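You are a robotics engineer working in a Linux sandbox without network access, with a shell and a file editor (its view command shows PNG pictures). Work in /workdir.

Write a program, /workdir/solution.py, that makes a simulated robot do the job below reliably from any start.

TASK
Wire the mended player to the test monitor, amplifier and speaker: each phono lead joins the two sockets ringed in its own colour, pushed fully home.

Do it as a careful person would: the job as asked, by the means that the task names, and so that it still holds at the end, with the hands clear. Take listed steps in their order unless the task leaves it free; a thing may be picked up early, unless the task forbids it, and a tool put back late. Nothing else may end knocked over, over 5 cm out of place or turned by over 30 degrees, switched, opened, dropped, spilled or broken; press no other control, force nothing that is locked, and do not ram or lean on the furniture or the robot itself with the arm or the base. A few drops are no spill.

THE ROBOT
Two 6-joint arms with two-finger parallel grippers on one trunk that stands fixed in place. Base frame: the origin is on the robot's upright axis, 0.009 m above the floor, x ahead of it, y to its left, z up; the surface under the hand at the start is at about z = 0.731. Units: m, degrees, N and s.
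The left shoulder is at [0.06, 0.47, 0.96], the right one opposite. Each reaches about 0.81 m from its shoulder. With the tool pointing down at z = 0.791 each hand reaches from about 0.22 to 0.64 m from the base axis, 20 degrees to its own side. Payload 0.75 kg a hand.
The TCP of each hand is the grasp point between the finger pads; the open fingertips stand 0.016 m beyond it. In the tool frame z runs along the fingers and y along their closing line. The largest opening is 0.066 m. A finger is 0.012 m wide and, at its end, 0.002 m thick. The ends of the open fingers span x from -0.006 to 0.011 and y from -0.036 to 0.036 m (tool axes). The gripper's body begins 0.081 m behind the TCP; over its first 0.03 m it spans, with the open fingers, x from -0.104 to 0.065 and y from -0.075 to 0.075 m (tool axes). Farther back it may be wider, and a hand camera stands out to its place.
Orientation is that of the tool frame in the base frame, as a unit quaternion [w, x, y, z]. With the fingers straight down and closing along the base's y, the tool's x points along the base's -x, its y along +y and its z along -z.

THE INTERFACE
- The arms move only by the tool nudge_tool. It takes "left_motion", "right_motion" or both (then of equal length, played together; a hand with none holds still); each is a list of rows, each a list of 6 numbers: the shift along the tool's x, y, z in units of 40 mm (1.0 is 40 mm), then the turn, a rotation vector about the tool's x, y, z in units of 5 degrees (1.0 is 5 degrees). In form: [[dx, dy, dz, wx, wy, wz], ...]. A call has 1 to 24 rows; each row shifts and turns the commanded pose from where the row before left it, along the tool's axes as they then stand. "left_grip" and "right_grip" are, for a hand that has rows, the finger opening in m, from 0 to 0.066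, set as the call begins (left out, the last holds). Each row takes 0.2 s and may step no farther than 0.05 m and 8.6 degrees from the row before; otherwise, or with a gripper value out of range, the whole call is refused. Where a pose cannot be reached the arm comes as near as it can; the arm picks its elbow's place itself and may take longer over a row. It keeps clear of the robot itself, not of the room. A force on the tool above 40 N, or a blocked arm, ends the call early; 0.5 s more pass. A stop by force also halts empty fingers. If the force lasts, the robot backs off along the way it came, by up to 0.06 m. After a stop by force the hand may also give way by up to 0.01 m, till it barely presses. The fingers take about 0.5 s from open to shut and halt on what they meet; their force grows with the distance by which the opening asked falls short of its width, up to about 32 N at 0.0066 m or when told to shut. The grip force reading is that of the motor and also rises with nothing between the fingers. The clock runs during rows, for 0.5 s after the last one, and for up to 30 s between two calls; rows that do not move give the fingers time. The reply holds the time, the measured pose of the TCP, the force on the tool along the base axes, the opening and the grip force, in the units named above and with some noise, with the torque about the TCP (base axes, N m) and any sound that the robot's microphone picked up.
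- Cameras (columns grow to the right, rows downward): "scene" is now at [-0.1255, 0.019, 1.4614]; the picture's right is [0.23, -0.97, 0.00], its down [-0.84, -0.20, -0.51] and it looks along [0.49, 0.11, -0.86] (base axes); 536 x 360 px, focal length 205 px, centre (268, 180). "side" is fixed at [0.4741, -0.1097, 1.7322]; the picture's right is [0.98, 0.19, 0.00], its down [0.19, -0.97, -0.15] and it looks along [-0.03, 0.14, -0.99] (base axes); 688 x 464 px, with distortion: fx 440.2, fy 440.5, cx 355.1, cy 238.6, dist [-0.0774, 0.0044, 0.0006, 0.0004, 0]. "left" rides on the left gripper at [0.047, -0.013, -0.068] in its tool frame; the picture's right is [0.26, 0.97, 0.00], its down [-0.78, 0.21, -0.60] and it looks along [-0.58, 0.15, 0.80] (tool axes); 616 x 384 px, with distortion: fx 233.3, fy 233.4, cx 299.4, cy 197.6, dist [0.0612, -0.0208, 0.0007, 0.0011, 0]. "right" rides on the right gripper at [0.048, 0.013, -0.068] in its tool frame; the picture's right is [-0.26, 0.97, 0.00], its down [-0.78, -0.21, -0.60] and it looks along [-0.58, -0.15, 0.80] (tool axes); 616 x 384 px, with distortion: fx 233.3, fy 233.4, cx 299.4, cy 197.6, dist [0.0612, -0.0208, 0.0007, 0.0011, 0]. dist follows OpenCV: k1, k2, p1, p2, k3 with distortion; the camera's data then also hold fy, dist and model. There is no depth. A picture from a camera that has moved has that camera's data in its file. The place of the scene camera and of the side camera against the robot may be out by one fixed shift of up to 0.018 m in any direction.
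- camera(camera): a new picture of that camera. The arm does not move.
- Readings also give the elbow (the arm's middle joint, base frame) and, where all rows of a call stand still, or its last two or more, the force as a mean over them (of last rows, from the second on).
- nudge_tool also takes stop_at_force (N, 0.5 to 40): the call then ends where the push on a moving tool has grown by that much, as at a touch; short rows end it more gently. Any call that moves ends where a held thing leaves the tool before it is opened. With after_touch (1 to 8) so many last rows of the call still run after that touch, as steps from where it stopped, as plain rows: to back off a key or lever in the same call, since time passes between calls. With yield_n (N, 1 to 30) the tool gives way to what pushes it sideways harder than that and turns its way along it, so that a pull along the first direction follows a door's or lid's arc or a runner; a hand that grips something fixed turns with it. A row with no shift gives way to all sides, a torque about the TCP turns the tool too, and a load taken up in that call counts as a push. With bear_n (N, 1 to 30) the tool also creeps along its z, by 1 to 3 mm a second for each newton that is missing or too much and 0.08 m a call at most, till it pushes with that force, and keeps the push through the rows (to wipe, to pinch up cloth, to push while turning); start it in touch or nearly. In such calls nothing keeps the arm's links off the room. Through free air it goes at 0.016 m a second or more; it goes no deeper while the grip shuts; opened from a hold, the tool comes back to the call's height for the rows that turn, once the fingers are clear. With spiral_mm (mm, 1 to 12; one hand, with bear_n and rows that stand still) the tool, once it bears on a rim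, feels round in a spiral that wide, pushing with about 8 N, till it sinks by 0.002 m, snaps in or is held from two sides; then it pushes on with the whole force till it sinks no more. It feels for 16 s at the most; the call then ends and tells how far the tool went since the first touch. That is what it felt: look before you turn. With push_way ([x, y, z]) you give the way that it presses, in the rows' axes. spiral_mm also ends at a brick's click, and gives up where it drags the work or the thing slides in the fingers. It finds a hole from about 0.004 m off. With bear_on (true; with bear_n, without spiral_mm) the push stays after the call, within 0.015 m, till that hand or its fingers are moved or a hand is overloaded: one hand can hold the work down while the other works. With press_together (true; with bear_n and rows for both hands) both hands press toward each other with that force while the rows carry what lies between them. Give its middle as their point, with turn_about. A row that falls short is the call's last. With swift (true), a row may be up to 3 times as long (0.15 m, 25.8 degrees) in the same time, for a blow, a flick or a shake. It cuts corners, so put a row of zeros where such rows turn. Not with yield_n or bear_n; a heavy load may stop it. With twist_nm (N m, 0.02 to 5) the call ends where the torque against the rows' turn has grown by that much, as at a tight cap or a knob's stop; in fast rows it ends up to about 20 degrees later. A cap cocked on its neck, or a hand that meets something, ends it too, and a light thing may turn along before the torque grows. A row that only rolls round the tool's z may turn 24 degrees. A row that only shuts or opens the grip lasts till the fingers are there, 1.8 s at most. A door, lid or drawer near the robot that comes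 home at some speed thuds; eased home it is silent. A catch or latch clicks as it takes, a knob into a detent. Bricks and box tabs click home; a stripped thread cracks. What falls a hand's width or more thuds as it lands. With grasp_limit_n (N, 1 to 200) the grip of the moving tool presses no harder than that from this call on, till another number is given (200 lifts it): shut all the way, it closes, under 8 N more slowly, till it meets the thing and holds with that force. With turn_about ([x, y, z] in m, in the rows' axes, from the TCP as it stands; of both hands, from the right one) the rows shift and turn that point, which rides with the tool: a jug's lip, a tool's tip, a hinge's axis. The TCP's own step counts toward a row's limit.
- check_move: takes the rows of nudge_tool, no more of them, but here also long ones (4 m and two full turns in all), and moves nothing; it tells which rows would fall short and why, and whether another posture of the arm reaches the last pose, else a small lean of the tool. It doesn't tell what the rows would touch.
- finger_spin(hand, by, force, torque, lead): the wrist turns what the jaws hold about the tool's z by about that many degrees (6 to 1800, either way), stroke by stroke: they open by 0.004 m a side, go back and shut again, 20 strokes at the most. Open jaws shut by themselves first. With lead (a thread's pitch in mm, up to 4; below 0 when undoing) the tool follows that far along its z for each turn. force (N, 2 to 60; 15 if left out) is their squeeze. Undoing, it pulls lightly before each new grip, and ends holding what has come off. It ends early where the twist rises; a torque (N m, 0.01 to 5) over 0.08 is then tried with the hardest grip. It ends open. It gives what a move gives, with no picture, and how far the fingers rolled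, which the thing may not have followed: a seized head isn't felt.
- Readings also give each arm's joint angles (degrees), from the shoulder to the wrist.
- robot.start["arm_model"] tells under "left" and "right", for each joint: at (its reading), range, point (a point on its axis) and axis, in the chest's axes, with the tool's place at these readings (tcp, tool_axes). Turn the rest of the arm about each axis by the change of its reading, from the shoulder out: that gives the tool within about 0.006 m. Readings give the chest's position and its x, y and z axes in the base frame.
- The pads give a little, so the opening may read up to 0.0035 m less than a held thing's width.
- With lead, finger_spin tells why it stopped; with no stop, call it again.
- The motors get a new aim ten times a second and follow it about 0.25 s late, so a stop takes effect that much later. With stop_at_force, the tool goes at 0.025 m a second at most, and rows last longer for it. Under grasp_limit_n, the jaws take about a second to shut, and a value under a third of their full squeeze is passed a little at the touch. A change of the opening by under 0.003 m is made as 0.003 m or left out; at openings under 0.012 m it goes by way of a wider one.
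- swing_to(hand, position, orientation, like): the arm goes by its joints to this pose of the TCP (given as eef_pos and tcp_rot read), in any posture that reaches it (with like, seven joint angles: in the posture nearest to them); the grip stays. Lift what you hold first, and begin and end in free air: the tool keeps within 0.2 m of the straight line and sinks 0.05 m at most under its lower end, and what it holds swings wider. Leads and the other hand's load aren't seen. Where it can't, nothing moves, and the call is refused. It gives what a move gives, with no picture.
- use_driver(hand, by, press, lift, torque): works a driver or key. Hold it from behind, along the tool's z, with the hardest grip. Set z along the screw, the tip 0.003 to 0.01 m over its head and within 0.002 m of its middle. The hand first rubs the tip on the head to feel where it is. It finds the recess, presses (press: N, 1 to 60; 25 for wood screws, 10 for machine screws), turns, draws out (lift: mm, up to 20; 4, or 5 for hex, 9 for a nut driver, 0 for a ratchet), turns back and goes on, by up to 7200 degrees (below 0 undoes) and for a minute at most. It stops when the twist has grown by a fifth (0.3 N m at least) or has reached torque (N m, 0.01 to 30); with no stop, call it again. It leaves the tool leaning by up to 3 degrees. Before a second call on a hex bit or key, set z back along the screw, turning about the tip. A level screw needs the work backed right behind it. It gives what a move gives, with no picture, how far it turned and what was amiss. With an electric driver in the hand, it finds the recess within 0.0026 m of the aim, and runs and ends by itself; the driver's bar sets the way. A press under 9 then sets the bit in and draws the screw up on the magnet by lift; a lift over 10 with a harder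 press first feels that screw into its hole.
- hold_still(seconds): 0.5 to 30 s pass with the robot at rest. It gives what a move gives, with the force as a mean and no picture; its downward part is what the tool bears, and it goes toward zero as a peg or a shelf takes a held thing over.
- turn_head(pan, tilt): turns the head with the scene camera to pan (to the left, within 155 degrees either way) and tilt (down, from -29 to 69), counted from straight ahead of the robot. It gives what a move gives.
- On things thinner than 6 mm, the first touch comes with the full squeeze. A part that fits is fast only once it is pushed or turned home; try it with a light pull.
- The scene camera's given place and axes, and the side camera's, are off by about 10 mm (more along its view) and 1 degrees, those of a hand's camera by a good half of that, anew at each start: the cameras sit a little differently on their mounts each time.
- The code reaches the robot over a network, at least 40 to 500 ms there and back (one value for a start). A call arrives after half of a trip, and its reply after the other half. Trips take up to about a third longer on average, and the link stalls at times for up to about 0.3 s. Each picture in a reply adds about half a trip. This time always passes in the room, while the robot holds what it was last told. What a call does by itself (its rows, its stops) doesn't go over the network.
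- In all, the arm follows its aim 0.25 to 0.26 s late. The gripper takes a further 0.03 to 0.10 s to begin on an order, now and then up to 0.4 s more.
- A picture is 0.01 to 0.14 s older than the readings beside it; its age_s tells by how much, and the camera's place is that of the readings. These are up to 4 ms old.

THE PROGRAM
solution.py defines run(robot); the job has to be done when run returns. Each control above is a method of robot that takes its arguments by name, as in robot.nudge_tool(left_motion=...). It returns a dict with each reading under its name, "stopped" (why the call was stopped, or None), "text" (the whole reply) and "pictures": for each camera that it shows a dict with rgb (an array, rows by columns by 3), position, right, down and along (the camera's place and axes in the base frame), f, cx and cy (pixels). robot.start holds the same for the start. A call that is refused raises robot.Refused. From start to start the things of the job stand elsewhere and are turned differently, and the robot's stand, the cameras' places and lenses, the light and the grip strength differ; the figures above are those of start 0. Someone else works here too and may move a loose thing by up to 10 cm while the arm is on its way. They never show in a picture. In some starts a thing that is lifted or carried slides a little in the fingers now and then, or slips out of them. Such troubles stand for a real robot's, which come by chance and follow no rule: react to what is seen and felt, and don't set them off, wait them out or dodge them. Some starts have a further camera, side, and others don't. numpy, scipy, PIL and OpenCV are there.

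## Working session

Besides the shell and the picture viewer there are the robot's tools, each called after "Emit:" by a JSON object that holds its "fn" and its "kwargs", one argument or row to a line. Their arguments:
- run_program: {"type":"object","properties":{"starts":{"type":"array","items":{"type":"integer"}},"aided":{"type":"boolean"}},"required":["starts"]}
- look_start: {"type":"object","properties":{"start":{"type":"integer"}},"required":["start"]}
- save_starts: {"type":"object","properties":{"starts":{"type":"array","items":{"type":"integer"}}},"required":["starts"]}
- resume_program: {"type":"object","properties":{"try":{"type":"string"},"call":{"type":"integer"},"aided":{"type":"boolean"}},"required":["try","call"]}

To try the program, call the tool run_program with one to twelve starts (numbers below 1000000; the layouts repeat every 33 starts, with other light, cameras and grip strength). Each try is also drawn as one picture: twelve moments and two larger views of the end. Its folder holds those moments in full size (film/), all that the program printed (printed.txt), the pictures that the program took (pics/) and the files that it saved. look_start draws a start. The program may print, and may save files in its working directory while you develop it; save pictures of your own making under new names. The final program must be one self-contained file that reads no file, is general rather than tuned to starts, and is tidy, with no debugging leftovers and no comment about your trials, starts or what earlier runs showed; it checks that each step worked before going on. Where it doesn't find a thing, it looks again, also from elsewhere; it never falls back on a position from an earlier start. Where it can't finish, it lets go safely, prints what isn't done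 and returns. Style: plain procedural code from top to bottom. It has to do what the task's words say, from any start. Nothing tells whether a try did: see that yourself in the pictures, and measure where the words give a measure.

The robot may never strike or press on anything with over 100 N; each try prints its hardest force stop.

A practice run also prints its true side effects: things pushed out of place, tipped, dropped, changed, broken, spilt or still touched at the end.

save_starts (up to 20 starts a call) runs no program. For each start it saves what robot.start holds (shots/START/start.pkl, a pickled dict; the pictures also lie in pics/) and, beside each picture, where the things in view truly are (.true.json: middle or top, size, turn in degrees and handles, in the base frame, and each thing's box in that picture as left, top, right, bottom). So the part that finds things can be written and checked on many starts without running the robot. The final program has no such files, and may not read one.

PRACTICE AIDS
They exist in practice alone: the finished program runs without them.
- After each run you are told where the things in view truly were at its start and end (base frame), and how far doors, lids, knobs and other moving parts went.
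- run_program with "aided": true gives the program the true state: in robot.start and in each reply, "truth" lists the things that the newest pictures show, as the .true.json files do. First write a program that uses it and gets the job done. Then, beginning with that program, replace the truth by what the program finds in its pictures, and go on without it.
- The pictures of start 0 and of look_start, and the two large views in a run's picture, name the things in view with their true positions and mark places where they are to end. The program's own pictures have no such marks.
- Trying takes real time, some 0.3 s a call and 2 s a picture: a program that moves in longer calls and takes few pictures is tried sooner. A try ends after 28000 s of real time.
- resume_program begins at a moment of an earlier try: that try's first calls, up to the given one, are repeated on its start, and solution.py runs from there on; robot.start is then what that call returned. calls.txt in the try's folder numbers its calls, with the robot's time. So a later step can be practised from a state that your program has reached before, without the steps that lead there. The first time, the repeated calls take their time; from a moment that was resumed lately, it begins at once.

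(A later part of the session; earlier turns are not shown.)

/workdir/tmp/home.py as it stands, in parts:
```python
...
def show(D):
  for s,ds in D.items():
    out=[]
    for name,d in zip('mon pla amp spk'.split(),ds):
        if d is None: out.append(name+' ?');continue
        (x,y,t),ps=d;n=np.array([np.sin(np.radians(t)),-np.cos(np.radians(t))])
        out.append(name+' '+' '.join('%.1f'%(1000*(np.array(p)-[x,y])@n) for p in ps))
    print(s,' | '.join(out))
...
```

Emit:
{"fn": "run_program", "kwargs": {
  "starts": [13222,13223,13224,13225,13226,13227,13228,13229,13230,13231,13232]
}}

```text
start 13222: the program ran to its end; ended at 1194 s after 739 calls; force stops 0; side effects: none; picture: runs/058_start13222/film.png
truly, at the start (base frame, m): yellow phono lead middle [0.276, 0.107, 0.737]; yellow phono plug middle [0.341, -0.016, 0.741], turned 36.0 degrees; yellow phono plug middle [0.377, 0.01, 0.741], turned 33.0 degrees; white phono lead middle [0.382, 0.238, 0.737]; white phono plug middle [0.395, 0.099, 0.741], turned -164.0 degrees; white phono plug middle [0.438, 0.11, 0.741], turned 11.0 degrees; red phono lead middle [0.433, -0.179, 0.738]; red phono plug middle [0.447, -0.04, 0.741], turned -15.0 degrees; red phono plug middle [0.49, -0.052, 0.741], turned -15.0 degrees; blue phono lead middle [0.36, -0.191, 0.739]; blue phono plug middle [0.26, -0.106, 0.741], turned 31.0 degrees; blue phono plug middle [0.285, -0.065, 0.741], turned 39.0 degrees; mended player middle [0.625, 0.076, 0.769], turned -85.0 degrees; test monitor middle [0.587, 0.312, 0.831], turned -81.0 degrees; test amplifier middle [0.646, -0.178, 0.778], turned -85.0 degrees; test speaker middle [0.651, -0.371, 0.836], turned -85.0 degrees
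truly, at the end (base frame, m): yellow phono lead middle [0.404, 0.128, 0.753]; yellow phono plug middle [0.517, 0.143, 0.77], turned -23.0 degrees; yellow phono plug middle [0.493, 0.26, 0.771], turned 96.0 degrees; white phono lead middle [0.423, -0.014, 0.754]; white phono plug middle [0.524, 0.053, 0.771], turned -73.0 degrees; white phono plug middle [0.536, -0.118, 0.771], turned 102.0 degrees; red phono lead middle [0.465, -0.14, 0.759]; red phono plug middle [0.541, -0.177, 0.771], turned 92.0 degrees; red phono plug middle [0.528, -0.008, 0.77], turned 95.0 degrees; blue phono lead middle [0.455, -0.283, 0.754]; blue phono plug middle [0.548, -0.369, 0.77], turned -109.0 degrees; blue phono plug middle [0.548, -0.258, 0.771], turned -81.0 degrees; test monitor middle [0.587, 0.312, 0.831], turned -81.0 degrees; test speaker middle [0.652, -0.371, 0.836], turned -85.0 degrees; blue cloth middle [0.512, 0.688, 0.756], its own corners [[0.646, 0.65, 0.735], [0.595, 0.722, 0.735], [0.444, 0.746, 0.735], [0.388, 0.598, 0.757]], 28% lying open

start 13223: the program ran to its end; ended at 1303 s after 828 calls; force stops 0; side effects: none; picture: runs/058_start13223/film.png
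truly, at the start (base frame, m): yellow phono lead middle [0.396, 0.147, 0.736]; yellow phono plug middle [0.401, 0.022, 0.738], turned -12.0 degrees; yellow phono plug middle [0.444, 0.013, 0.738], turned -12.0 degrees; white phono lead middle [0.381, 0.279, 0.735]; white phono plug middle [0.422, 0.146, 0.738], turned -152.0 degrees; white phono plug middle [0.461, 0.165, 0.738], turned 22.0 degrees; red phono lead middle [0.477, -0.213, 0.735]; red phono plug middle [0.477, -0.074, 0.738], turned -12.0 degrees; red phono plug middle [0.52, -0.081, 0.738], turned 172.0 degrees; blue phono lead middle [0.456, -0.307, 0.736]; blue phono plug middle [0.438, -0.169, 0.738], turned 178.0 degrees; blue phono plug middle [0.483, -0.17, 0.738], turned -2.0 degrees; test amplifier middle [0.657, -0.131, 0.776], turned -84.0 degrees
truly, at the end (base frame, m): yellow phono lead middle [0.408, 0.203, 0.749]; yellow phono plug middle [0.522, 0.188, 0.768], turned -79.0 degrees; yellow phono plug middle [0.5, 0.302, 0.768], turned -66.0 degrees; white phono lead middle [0.423, 0.004, 0.751]; white phono plug middle [0.547, -0.07, 0.768], turned 94.0 degrees; white phono plug middle [0.531, 0.098, 0.768], turned 99.0 degrees; red phono lead middle [0.429, -0.063, 0.747]; red phono plug middle [0.552, -0.13, 0.768], turned 103.0 degrees; red phono plug middle [0.536, 0.039, 0.768], turned -88.0 degrees; blue phono lead middle [0.469, -0.32, 0.748]; blue phono plug middle [0.57, -0.319, 0.768], turned 101.0 degrees; blue phono plug middle [0.56, -0.21, 0.768], turned -92.0 degrees; test monitor middle [0.581, 0.373, 0.829], turned -68.0 degrees; test speaker middle [0.674, -0.319, 0.834], turned -85.0 degrees

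start 13224: the program ran to its end; ended at 1352 s after 784 calls; force stops 0; side effects: none; picture: runs/058_start13224/film.png
truly, at the start (base frame, m): yellow phono lead middle [0.401, 0.057, 0.751]; yellow phono plug middle [0.374, -0.08, 0.755], turned -4.0 degrees; yellow phono plug middle [0.417, -0.082, 0.755], turned -6.0 degrees; white phono lead middle [0.45, 0.216, 0.752]; white phono plug middle [0.401, 0.083, 0.755], turned 147.0 degrees; white phono plug middle [0.463, 0.077, 0.755], turned 176.0 degrees; red phono lead middle [0.293, -0.187, 0.754]; red phono plug middle [0.294, -0.051, 0.755], turned -11.0 degrees; red phono plug middle [0.338, -0.058, 0.755], turned -101.0 degrees; blue phono lead middle [0.358, -0.275, 0.751]; blue phono plug middle [0.272, -0.164, 0.755], turned -153.0 degrees; blue phono plug middle [0.311, -0.143, 0.755], turned -149.0 degrees; test monitor middle [0.566, 0.265, 0.845], turned -85.0 degrees; test amplifier middle [0.596, -0.228, 0.792], turned -89.0 degrees; mended player middle [0.591, 0.027, 0.783], turned -89.0 degrees; test speaker middle [0.597, -0.418, 0.85], turned -89.0 degrees
truly, at the end (base frame, m): yellow phono lead middle [0.392, 0.154, 0.77]; yellow phono plug middle [0.487, 0.1, 0.784], turned 95.0 degrees; yellow phono plug middle [0.468, 0.22, 0.785], turned 97.0 degrees; white phono lead middle [0.44, -0.027, 0.775]; white phono plug middle [0.49, -0.16, 0.784], turned 91.0 degrees; white phono plug middle [0.489, 0.011, 0.784], turned -87.0 degrees; red phono lead middle [0.419, -0.199, 0.764]; red phono plug middle [0.49, -0.05, 0.784], turned 101.0 degrees; red phono plug middle [0.491, -0.219, 0.785], turned -90.0 degrees; blue phono lead middle [0.404, -0.341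, 0.764]; blue phono plug middle [0.493, -0.409, 0.784], turned 95.0 degrees; blue phono plug middle [0.492, -0.299, 0.784], turned 94.0 degrees; test speaker middle [0.597, -0.418, 0.85], turned -89.0 degrees; test monitor middle [0.566, 0.265, 0.845], turned -85.0 degrees; blue cloth middle [0.517, 0.645, 0.769], its own corners [[0.648, 0.599, 0.749], [0.601, 0.673, 0.749], [0.452, 0.707, 0.749], [0.387, 0.563, 0.771]], 28% lying open; test amplifier middle [0.596, -0.228, 0.792], turned -89.0 degrees

start 13225: the program ran to its end; ended at 1537 s after 848 calls; force stops 0; side effects: none; picture: runs/058_start13225/film.png
truly, at the start (base frame, m): yellow phono lead middle [0.363, 0.311, 0.74]; yellow phono plug middle [0.314, 0.181, 0.744], turned -13.0 degrees; yellow phono plug middle [0.357, 0.172, 0.744], turned -8.0 degrees; white phono lead middle [0.398, 0.224, 0.74]; white phono plug middle [0.363, 0.09, 0.744], turned -5.0 degrees; white phono plug middle [0.406, 0.084, 0.744], turned -6.0 degrees; red phono lead middle [0.48, -0.307, 0.74]; red phono plug middle [0.456, -0.17, 0.744], turned -1.0 degrees; red phono plug middle [0.5, -0.169, 0.744], turned -175.0 degrees; blue phono lead middle [0.298, -0.181, 0.74]; blue phono plug middle [0.238, -0.056, 0.744], turned -163.0 degrees; blue phono plug middle [0.28, -0.043, 0.744], turned -163.0 degrees; test amplifier middle [0.624, -0.151, 0.781], turned -86.0 degrees; test speaker middle [0.634, -0.341, 0.839], turned -86.0 degrees; test monitor middle [0.562, 0.339, 0.834], turned -85.0 degrees; mended player middle [0.608, 0.103, 0.772], turned -86.0 degrees
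truly, at the end (base frame, m): yellow phono lead middle [0.361, 0.221, 0.753]; yellow phono plug middle [0.464, 0.296, 0.774], turned -38.0 degrees; yellow phono plug middle [0.501, 0.172, 0.774], turned 82.0 degrees; white phono lead middle [0.394, -0.008, 0.755]; white phono plug middle [0.506, 0.082, 0.774], turned 90.0 degrees; white phono plug middle [0.515, -0.088, 0.774], turned 94.0 degrees; red phono lead middle [0.39, -0.084, 0.767]; red phono plug middle [0.51, 0.022, 0.774], turned -87.0 degrees; red phono plug middle [0.519, -0.148, 0.774], turned -92.0 degrees; blue phono lead middle [0.411, -0.303, 0.754]; blue phono plug middle [0.524, -0.228, 0.774], turned -90.0 degrees; blue phono plug middle [0.532, -0.336, 0.774], turned 92.0 degrees; test monitor middle [0.562, 0.339, 0.834], turned -85.0 degrees; test speaker middle [0.636, -0.341, 0.839], turned -87.0 degrees; blue cloth middle [0.505, 0.717, 0.759], its own corners [[0.638, 0.677, 0.738], [0.588, 0.749, 0.738], [0.438, 0.776, 0.738], [0.38, 0.629, 0.76]], 28% lying open

start 13226: the program ran to its end; ended at 1382 s after 838 calls; force stops 0; side effects: none; picture: runs/058_start13226/film.png
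truly, at the start (base frame, m): yellow phono lead middle [0.287, 0.361, 0.743]; yellow phono plug middle [0.307, 0.223, 0.746], turned 16.0 degrees; yellow phono plug middle [0.349, 0.236, 0.746], turned 13.0 degrees; white phono lead middle [0.438, 0.159, 0.743]; white phono plug middle [0.427, 0.02, 0.746], turned -174.0 degrees; white phono plug middle [0.471, 0.023, 0.746], turned 1.0 degrees; red phono lead middle [0.383, -0.16, 0.743]; red phono plug middle [0.313, -0.04, 0.746], turned 19.0 degrees; red phono plug middle [0.354, -0.024, 0.746], turned -155.0 degrees; blue phono lead middle [0.502, -0.343, 0.743]; blue phono plug middle [0.443, -0.217, 0.746], turned -163.0 degrees; blue phono plug middle [0.486, -0.204, 0.746], turned 16.0 degrees; test monitor middle [0.55, 0.355, 0.837], turned -71.0 degrees; mended player middle [0.601, 0.103, 0.775], turned -86.0 degrees
truly, at the end (base frame, m): yellow phono lead middle [0.347, 0.21, 0.755]; yellow phono plug middle [0.493, 0.172, 0.776], turned 89.0 degrees; yellow phono plug middle [0.466, 0.289, 0.776], turned 33.0 degrees; white phono lead middle [0.385, -0.008, 0.757]; white phono plug middle [0.499, 0.081, 0.776], turned 87.0 degrees; white phono plug middle [0.509, -0.089, 0.776], turned 89.0 degrees; red phono lead middle [0.464, -0.115, 0.757]; red phono plug middle [0.513, -0.149, 0.777], turned 88.0 degrees; red phono plug middle [0.503, 0.022, 0.776], turned -86.0 degrees; blue phono lead middle [0.423, -0.336, 0.763]; blue phono plug middle [0.518, -0.229, 0.776], turned 95.0 degrees; blue phono plug middle [0.524, -0.337, 0.776], turned 93.0 degrees; test monitor middle [0.55, 0.355, 0.837], turned -71.0 degrees; test speaker middle [0.628, -0.341, 0.842], turned -87.0 degrees; blue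 cloth middle [0.496, 0.717, 0.761], its own corners [[0.629, 0.677, 0.741], [0.579, 0.749, 0.741], [0.428, 0.776, 0.741], [0.371, 0.628, 0.762]], 28% lying open

start 13227: the program ran to its end; ended at 1480 s after 794 calls; force stops 0; side effects: none; picture: runs/058_start13227/film.png
truly, at the start (base frame, m): yellow phono lead middle [0.241, 0.288, 0.749]; yellow phono plug middle [0.291, 0.157, 0.752], turned 28.0 degrees; yellow phono plug middle [0.328, 0.179, 0.752], turned 59.0 degrees; white phono lead middle [0.35, 0.163, 0.748]; white phono plug middle [0.423, 0.044, 0.752], turned -137.0 degrees; white phono plug middle [0.456, 0.073, 0.752], turned 34.0 degrees; red phono lead middle [0.368, -0.124, 0.749]; red phono plug middle [0.301, -0.004, 0.752], turned -150.0 degrees; red phono plug middle [0.342, 0.012, 0.752], turned -154.0 degrees; blue phono lead middle [0.469, -0.265, 0.748]; blue phono plug middle [0.404, -0.142, 0.752], turned -160.0 degrees; blue phono plug middle [0.446, -0.128, 0.752], turned -160.0 degrees; test monitor middle [0.57, 0.352, 0.842], turned -83.0 degrees; test amplifier middle [0.631, -0.129, 0.789], turned -83.0 degrees; test speaker middle [0.652, -0.318, 0.847], turned -83.0 degrees; mended player middle [0.601, 0.124, 0.78], turned -83.0 degrees
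truly, at the end (base frame, m): yellow phono lead middle [0.356, 0.231, 0.761]; yellow phono plug middle [0.474, 0.305, 0.781], turned 90.0 degrees; yellow phono plug middle [0.489, 0.189, 0.781], turned 62.0 degrees; white phono lead middle [0.392, 0.003, 0.761]; white phono plug middle [0.5, 0.099, 0.781], turned 92.0 degrees; white phono plug middle [0.519, -0.072, 0.781], turned 90.0 degrees; red phono lead middle [0.463, -0.13, 0.769]; red phono plug middle [0.526, -0.132, 0.782], turned 96.0 degrees; red phono plug middle [0.507, 0.039, 0.782], turned -82.0 degrees; blue phono lead middle [0.461, -0.277, 0.771]; blue phono plug middle [0.549, -0.319, 0.782], turned 95.0 degrees; blue phono plug middle [0.535, -0.211, 0.782], turned 96.0 degrees; test monitor middle [0.57, 0.352, 0.842], turned -83.0 degrees; test speaker middle [0.653, -0.318, 0.847], turned -84.0 degrees; blue cloth middle [0.465, 0.731, 0.767], its own corners [[0.599, 0.698, 0.746], [0.546, 0.768, 0.746], [0.394, 0.786, 0.746], [0.344, 0.636, 0.768]], 28% lying open

start 13228: the program ran to its end; ended at 1978 s after 1019 calls; force stops 1, the hardest at 40 N; side effects: none; picture: runs/058_start13228/film.png
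truly, at the start (base frame, m): yellow phono lead middle [0.333, 0.053, 0.75]; yellow phono plug middle [0.277, -0.077, 0.752], turned -13.0 degrees; yellow phono plug middle [0.321, -0.083, 0.752], turned -11.0 degrees; white phono lead middle [0.355, 0.195, 0.749]; white phono plug middle [0.361, 0.048, 0.753], turned -175.0 degrees; white phono plug middle [0.426, 0.081, 0.752], turned 23.0 degrees; red phono lead middle [0.395, -0.273, 0.749]; red phono plug middle [0.406, -0.134, 0.752], turned -16.0 degrees; red phono plug middle [0.449, -0.144, 0.752], turned 170.0 degrees; blue phono lead middle [0.322, -0.297, 0.749]; blue phono plug middle [0.298, -0.159, 0.752], turned -178.0 degrees; blue phono plug middle [0.342, -0.159, 0.752], turned -178.0 degrees; test monitor middle [0.611, 0.186, 0.843], turned -91.0 degrees; mended player middle [0.594, -0.06, 0.781], turned -96.0 degrees; test amplifier middle [0.566, -0.313, 0.79], turned -96.0 degrees; test speaker middle [0.544, -0.502, 0.848], turned -96.0 degrees
truly, at the end (base frame, m): yellow phono lead middle [0.446, 0.021, 0.775]; yellow phono plug middle [0.509, 0.152, 0.782], turned 82.0 degrees; yellow phono plug middle [0.5, 0.026, 0.782], turned 78.0 degrees; white phono lead middle [0.432, -0.077, 0.78]; white phono plug middle [0.471, -0.232, 0.783], turned -102.0 degrees; white phono plug middle [0.49, -0.064, 0.782], turned 84.0 degrees; red phono lead middle [0.349, -0.2, 0.775]; red phono plug middle [0.484, -0.123, 0.782], turned 83.0 degrees; red phono plug middle [0.464, -0.291, 0.782], turned 85.0 degrees; blue phono lead middle [0.356, -0.428, 0.777]; blue phono plug middle [0.455, -0.371, 0.782], turned -97.0 degrees; blue phono plug middle [0.442, -0.481, 0.783], turned 7.0 degrees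; test speaker middle [0.544, -0.502, 0.848], turned -96.0 degrees; test amplifier middle [0.568, -0.313, 0.79], turned -97.0 degrees; test monitor middle [0.611, 0.186, 0.843], turned -91.0 degrees; blue cloth middle [0.598, 0.563, 0.767], its own corners [[0.722, 0.5, 0.747], [0.685, 0.58, 0.747], [0.542, 0.632, 0.747], [0.459, 0.497, 0.768]], 28% lying open

start 13229: the program ran to its end; ended at 1852 s after 1041 calls; force stops 0; side effects: none; picture: runs/058_start13229/film.png
truly, at the start (base frame, m): yellow phono lead middle [0.345, 0.205, 0.751]; yellow phono plug middle [0.294, 0.076, 0.755], turned -13.0 degrees; yellow phono plug middle [0.337, 0.066, 0.755], turned -16.0 degrees; white phono lead middle [0.466, 0.297, 0.751]; white phono plug middle [0.452, 0.17, 0.755], turned 164.0 degrees; white phono plug middle [0.494, 0.157, 0.755], turned -19.0 degrees; red phono lead middle [0.482, -0.219, 0.751]; red phono plug middle [0.425, -0.093, 0.755], turned 15.0 degrees; red phono plug middle [0.467, -0.081, 0.755], turned 15.0 degrees; blue phono lead middle [0.313, -0.178, 0.751]; blue phono plug middle [0.256, -0.051, 0.755], turned -164.0 degrees; blue phono plug middle [0.298, -0.04, 0.755], turned -164.0 degrees; test speaker middle [0.595, -0.374, 0.85], turned -97.0 degrees; test amplifier middle [0.617, -0.177, 0.792], turned -92.0 degrees; test monitor middle [0.628, 0.308, 0.845], turned -92.0 degrees; mended player middle [0.625, 0.078, 0.783], turned -92.0 degrees
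truly, at the end (base frame, m): yellow phono lead middle [0.402, 0.221, 0.762]; yellow phono plug middle [0.527, 0.276, 0.784], turned -87.0 degrees; yellow phono plug middle [0.524, 0.158, 0.784], turned 50.0 degrees; white phono lead middle [0.444, 0.001, 0.768]; white phono plug middle [0.521, 0.068, 0.785], turned 87.0 degrees; white phono plug middle [0.512, -0.086, 0.785], turned 86.0 degrees; red phono lead middle [0.48, -0.143, 0.768]; red phono plug middle [0.519, 0.008, 0.784], turned 88.0 degrees; red phono plug middle [0.504, -0.145, 0.784], turned 83.0 degrees; blue phono lead middle [0.38, -0.292, 0.763]; blue phono plug middle [0.501, -0.334, 0.784], turned -105.0 degrees; blue phono plug middle [0.493, -0.225, 0.784], turned 124.0 degrees; test speaker middle [0.6, -0.366, 0.85], turned -102.0 degrees; test monitor middle [0.629, 0.308, 0.845], turned -92.0 degrees; test amplifier middle [0.607, -0.169, 0.792], turned -98.0 degrees

start 13230: the program ran to its end; ended at 1156 s after 737 calls; force stops 0; side effects: none; picture: runs/058_start13230/film.png
truly, at the start (base frame, m): yellow phono lead middle [0.304, 0.266, 0.751]; yellow phono plug middle [0.334, 0.129, 0.754], turned 20.0 degrees; yellow phono plug middle [0.375, 0.145, 0.754], turned 17.0 degrees; white phono lead middle [0.414, 0.138, 0.751]; white phono plug middle [0.447, 0.002, 0.754], turned -156.0 degrees; white phono plug middle [0.488, 0.019, 0.754], turned 19.0 degrees; red phono lead middle [0.407, -0.252, 0.752]; red phono plug middle [0.413, -0.116, 0.754], turned -6.0 degrees; red phono plug middle [0.458, -0.12, 0.754], turned -14.0 degrees; blue phono lead middle [0.342, -0.228, 0.752]; blue phono plug middle [0.296, -0.095, 0.754], turned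 14.0 degrees; blue phono plug middle [0.336, -0.091, 0.754], turned 6.0 degrees; test amplifier middle [0.62, -0.178, 0.792], turned -88.0 degrees; mended player middle [0.609, 0.077, 0.783], turned -88.0 degrees; test speaker middle [0.626, -0.368, 0.85], turned -88.0 degrees
truly, at the end (base frame, m): yellow phono lead middle [0.373, 0.209, 0.764]; yellow phono plug middle [0.493, 0.27, 0.784], turned -69.0 degrees; yellow phono plug middle [0.503, 0.149, 0.784], turned 63.0 degrees; white phono lead middle [0.379, -0.027, 0.764]; white phono plug middle [0.512, -0.112, 0.784], turned 94.0 degrees; white phono plug middle [0.507, 0.059, 0.784], turned 87.0 degrees; red phono lead middle [0.415, -0.148, 0.762]; red phono plug middle [0.509, -0.002, 0.784], turned 126.0 degrees; red phono plug middle [0.515, -0.172, 0.784], turned 96.0 degrees; blue phono lead middle [0.429, -0.234, 0.77]; blue phono plug middle [0.524, -0.36, 0.784], turned 97.0 degrees; blue phono plug middle [0.518, -0.252, 0.784], turned -93.0 degrees; test monitor middle [0.59, 0.316, 0.845], turned -84.0 degrees; test speaker middle [0.628, -0.367, 0.85], turned -88.0 degrees; blue cloth middle [0.52, 0.693, 0.769], its own corners [[0.651, 0.65, 0.749], [0.603, 0.723, 0.749], [0.453, 0.753, 0.749], [0.392, 0.607, 0.77]], 28% lying open

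start 13231: the program ran to its end; ended at 1478 s after 962 calls; force stops 0; side effects: none; picture: runs/058_start13231/film.png
truly, at the start (base frame, m): yellow phono lead middle [0.368, 0.216, 0.736]; yellow phono plug middle [0.305, 0.092, 0.739], turned -19.0 degrees; yellow phono plug middle [0.347, 0.079, 0.739], turned -22.0 degrees; white phono lead middle [0.46, 0.222, 0.736]; white phono plug middle [0.441, 0.084, 0.739], turned -178.0 degrees; white phono plug middle [0.485, 0.085, 0.739], turned -3.0 degrees; red phono lead middle [0.552, -0.13, 0.736]; red phono plug middle [0.469, -0.018, 0.739], turned 27.0 degrees; red phono plug middle [0.508, 0.002, 0.739], turned 27.0 degrees; blue phono lead middle [0.48, -0.25, 0.736]; blue phono plug middle [0.378, -0.156, 0.739], turned -141.0 degrees; blue phono plug middle [0.412, -0.129, 0.739], turned -141.0 degrees; test amplifier middle [0.658, -0.143, 0.777], turned -86.0 degrees; test monitor middle [0.607, 0.352, 0.829], turned -82.0 degrees; mended player middle [0.639, 0.111, 0.767], turned -86.0 degrees; test speaker middle [0.66, -0.338, 0.834], turned -87.0 degrees
truly, at the end (base frame, m): yellow phono lead middle [0.418, 0.269, 0.75]; yellow phono plug middle [0.512, 0.303, 0.77], turned 134.0 degrees; yellow phono plug middle [0.53, 0.179, 0.769], turned -27.0 degrees; white phono lead middle [0.424, -0.002, 0.75]; white phono plug middle [0.537, 0.089, 0.769], turned 88.0 degrees; white phono plug middle [0.55, -0.081, 0.769], turned 102.0 degrees; red phono lead middle [0.476, -0.134, 0.752]; red phono plug middle [0.541, 0.029, 0.769], turned 95.0 degrees; red phono plug middle [0.554, -0.141, 0.769], turned -85.0 degrees; blue phono lead middle [0.492, -0.307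, 0.754]; blue phono plug middle [0.557, -0.333, 0.769], turned 91.0 degrees; blue phono plug middle [0.56, -0.22, 0.769], turned 94.0 degrees; test monitor middle [0.607, 0.352, 0.829], turned -82.0 degrees; test speaker middle [0.661, -0.338, 0.834], turned -87.0 degrees

start 13232: the program ran to its end; ended at 1303 s after 848 calls; force stops 0; side effects: none; picture: runs/058_start13232/film.png
truly, at the start (base frame, m): yellow phono lead middle [0.361, 0.216, 0.745]; yellow phono plug middle [0.342, 0.084, 0.747], turned -170.0 degrees; yellow phono plug middle [0.38, 0.075, 0.747], turned 174.0 degrees; white phono lead middle [0.394, 0.234, 0.746]; white phono plug middle [0.438, 0.094, 0.748], turned 24.0 degrees; white phono plug middle [0.47, 0.127, 0.748], turned -165.0 degrees; red phono lead middle [0.451, -0.23, 0.744]; red phono plug middle [0.416, -0.096, 0.748], turned 4.0 degrees; red phono plug middle [0.459, -0.091, 0.748], turned -170.0 degrees; blue phono lead middle [0.354, -0.34, 0.744]; blue phono plug middle [0.355, -0.2, 0.748], turned 171.0 degrees; blue phono plug middle [0.398, -0.207, 0.748], turned 171.0 degrees; mended player middle [0.631, 0.092, 0.776], turned -90.0 degrees; test monitor middle [0.626, 0.322, 0.838], turned -90.0 degrees
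truly, at the end (base frame, m): yellow phono lead middle [0.434, 0.17, 0.757]; yellow phono plug middle [0.525, 0.285, 0.777], turned -84.0 degrees; yellow phono plug middle [0.527, 0.167, 0.777], turned -86.0 degrees; white phono lead middle [0.439, 0.019, 0.762]; white phono plug middle [0.527, -0.094, 0.778], turned 92.0 degrees; white phono plug middle [0.528, 0.077, 0.777], turned 89.0 degrees; red phono lead middle [0.398, -0.075, 0.755]; red phono plug middle [0.528, 0.016, 0.777], turned -94.0 degrees; red phono plug middle [0.527, -0.154, 0.777], turned 134.0 degrees; blue phono lead middle [0.422, -0.335, 0.758]; blue phono plug middle [0.519, -0.343, 0.778], turned 80.0 degrees; blue phono plug middle [0.527, -0.234, 0.777], turned 118.0 degrees; test speaker middle [0.622, -0.358, 0.843], turned -92.0 degrees; test monitor middle [0.626, 0.321, 0.838], turned -89.0 degrees
```

```bash
cd /workdir && wc -c runs/058*/printed.txt && cat runs/058*/printed.txt; cat > tmp/home58.py <<'E'
import sys; sys.path.insert(0,'tmp')
from home import show
show({
13222:[((.587,.312,-81),[(.493,.26)]),((.625,.076,-85),[(.517,.143),(.524,.053),(.528,-.008)]),((.646,-.178,-85),[(.536,-.118),(.541,-.177),(.548,-.258)]),((.652,-.371,-85),[(.548,-.369)])],
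13223:[((.581,.373,-68),[(.5,.302)]),None,((.657,-.131,-84),[(.547,-.07),(.552,-.13),(.56,-.21)]),((.674,-.319,-85),[(.57,-.319)])],
13224:[((.566,.265,-85),[(.468,.22)]),((.591,.027,-89),[(.487,.1),(.489,.011),(.49,-.05)]),((.596,-.228,-89),[(.49,-.16),(.491,-.219),(.492,-.299)]),((.597,-.418,-89),[(.493,-.409)])],
13225:[((.562,.339,-85),[(.464,.296)]),((.608,.103,-86),[(.501,.172),(.506,.082),(.51,.022)]),((.624,-.151,-86),[(.515,-.088),(.519,-.148),(.524,-.228)]),((.636,-.341,-87),[(.532,-.336)])],
13226:[((.55,.355,-71),[(.466,.289)]),((.601,.103,-86),[(.493,.172),(.499,.081),(.503,.022)]),None,((.628,-.341,-87),[(.524,-.337)])],
13227:[((.57,.352,-83),[(.474,.305)]),((.601,.124,-83),[(.489,.189),(.5,.099),(.507,.039)]),((.631,-.129,-83),[(.519,-.072),(.526,-.132),(.535,-.211)]),((.653,-.318,-84),[(.549,-.319)])],
13228:[((.611,.186,-91),[(.509,.152)]),((.594,-.06,-96),[(.5,.026),(.49,-.064),(.484,-.123)]),((.568,-.313,-97),[(.471,-.232),(.464,-.291),(.455,-.371)]),((.544,-.502,-96),[(.442,-.481)])],
13229:[((.629,.308,-92),[(.527,.276)]),((.625,.078,-92),[(.524,.158),(.521,.068),(.519,.008)]),((.607,-.169,-98),[(.512,-.086),(.504,-.145),(.493,-.225)]),((.6,-.366,-102),[(.501,-.334)])],
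13230:[((.59,.316,-84),[(.493,.27)]),((.609,.077,-88),[(.503,.149),(.507,.059),(.509,-.002)]),((.62,-.178,-88),[(.512,-.112),(.515,-.172),(.518,-.252)]),((.628,-.367,-88),[(.524,-.36)])],
13231:[((.607,.352,-82),[(.512,.303)]),((.639,.111,-86),[(.53,.179),(.537,.089),(.541,.029)]),((.658,-.143,-86),[(.55,-.081),(.554,-.141),(.56,-.22)]),((.661,-.338,-87),[(.557,-.333)])],
13232:[((.626,.321,-89),[(.525,.285)]),((.631,.092,-90),[(.527,.167),(.528,.077),(.528,.016)]),None,((.622,-.358,-92),[(.519,-.343)])],
})
E
python3 tmp/home58.py; grep -n -i "stop" runs/058_start13228/calls.txt | head; head -5 runs/058_start13228/calls.txt
```

```text
0 runs/058_start13222/printed.txt
0 runs/058_start13223/printed.txt
0 runs/058_start13224/printed.txt
0 runs/058_start13225/printed.txt
0 runs/058_start13226/printed.txt
0 runs/058_start13227/printed.txt
0 runs/058_start13228/printed.txt
0 runs/058_start13229/printed.txt
0 runs/058_start13230/printed.txt
0 runs/058_start13231/printed.txt
0 runs/058_start13232/printed.txt
0 total
13222 mon 101.0 | pla 101.7 102.6 104.0 | amp 104.4 104.5 104.6 | spk 103.4
13223 mon 101.7 | pla ? | amp 103.0 104.3 104.7 | spk 103.6
13224 mon 101.5 | pla 102.7 102.3 102.3 | amp 104.8 104.8 105.2 | spk 103.8
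13225 mon 101.4 | pla 101.9 103.2 103.4 | amp 104.3 104.5 105.1 | spk 103.6
13226 mon 100.9 | pla 102.9 103.3 103.4 | amp ? | spk 103.6
13227 mon 101.0 | pla 103.2 103.3 103.7 | amp 104.2 104.6 105.3 | spk 103.5
13228 mon 101.4 | pla 102.5 103.0 102.8 | amp 106.1 105.9 105.1 | spk 103.6
13229 mon 100.8 | pla 103.7 103.6 103.5 | amp 105.6 105.3 105.1 | spk 103.5
13230 mon 101.3 | pla 103.4 102.6 102.7 | amp 105.6 104.7 104.5 | spk 103.7
13231 mon 100.9 | pla 104.0 103.3 103.5 | amp 103.4 103.6 103.1 | spk 103.6
13232 mon 101.6 | pla 104.0 103.0 103.0 | amp ? | spk 103.5
1 4.3 s nudge_tool
2 4.6 s camera
3 10.0 s nudge_tool
4 10.4 s camera
5 14.2 s nudge_tool
```

View /workdir/runs/058_start13228/film.png

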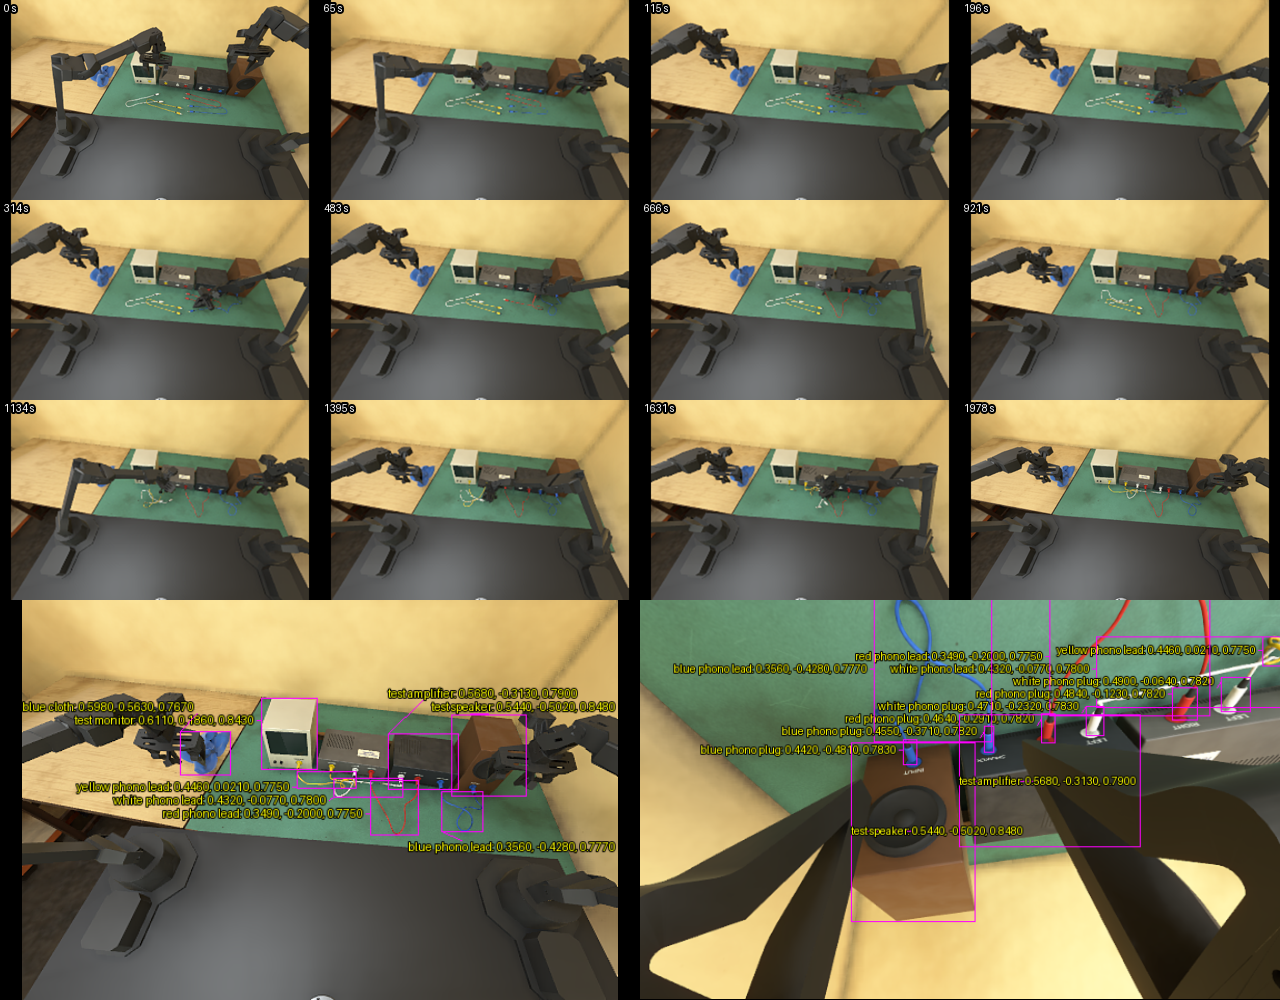

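View /workdir/runs/058_start13229/film.png

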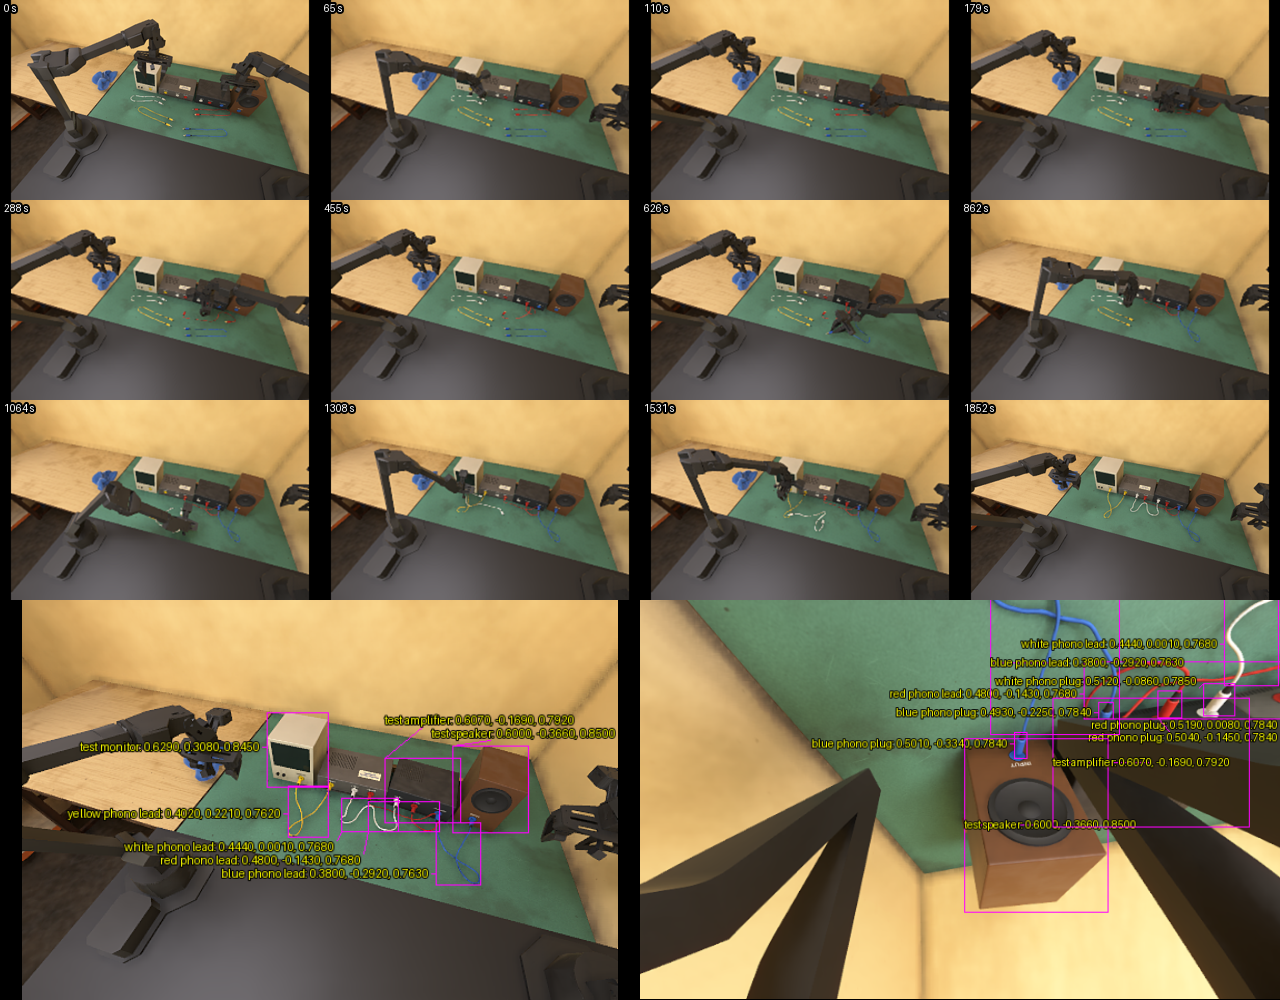

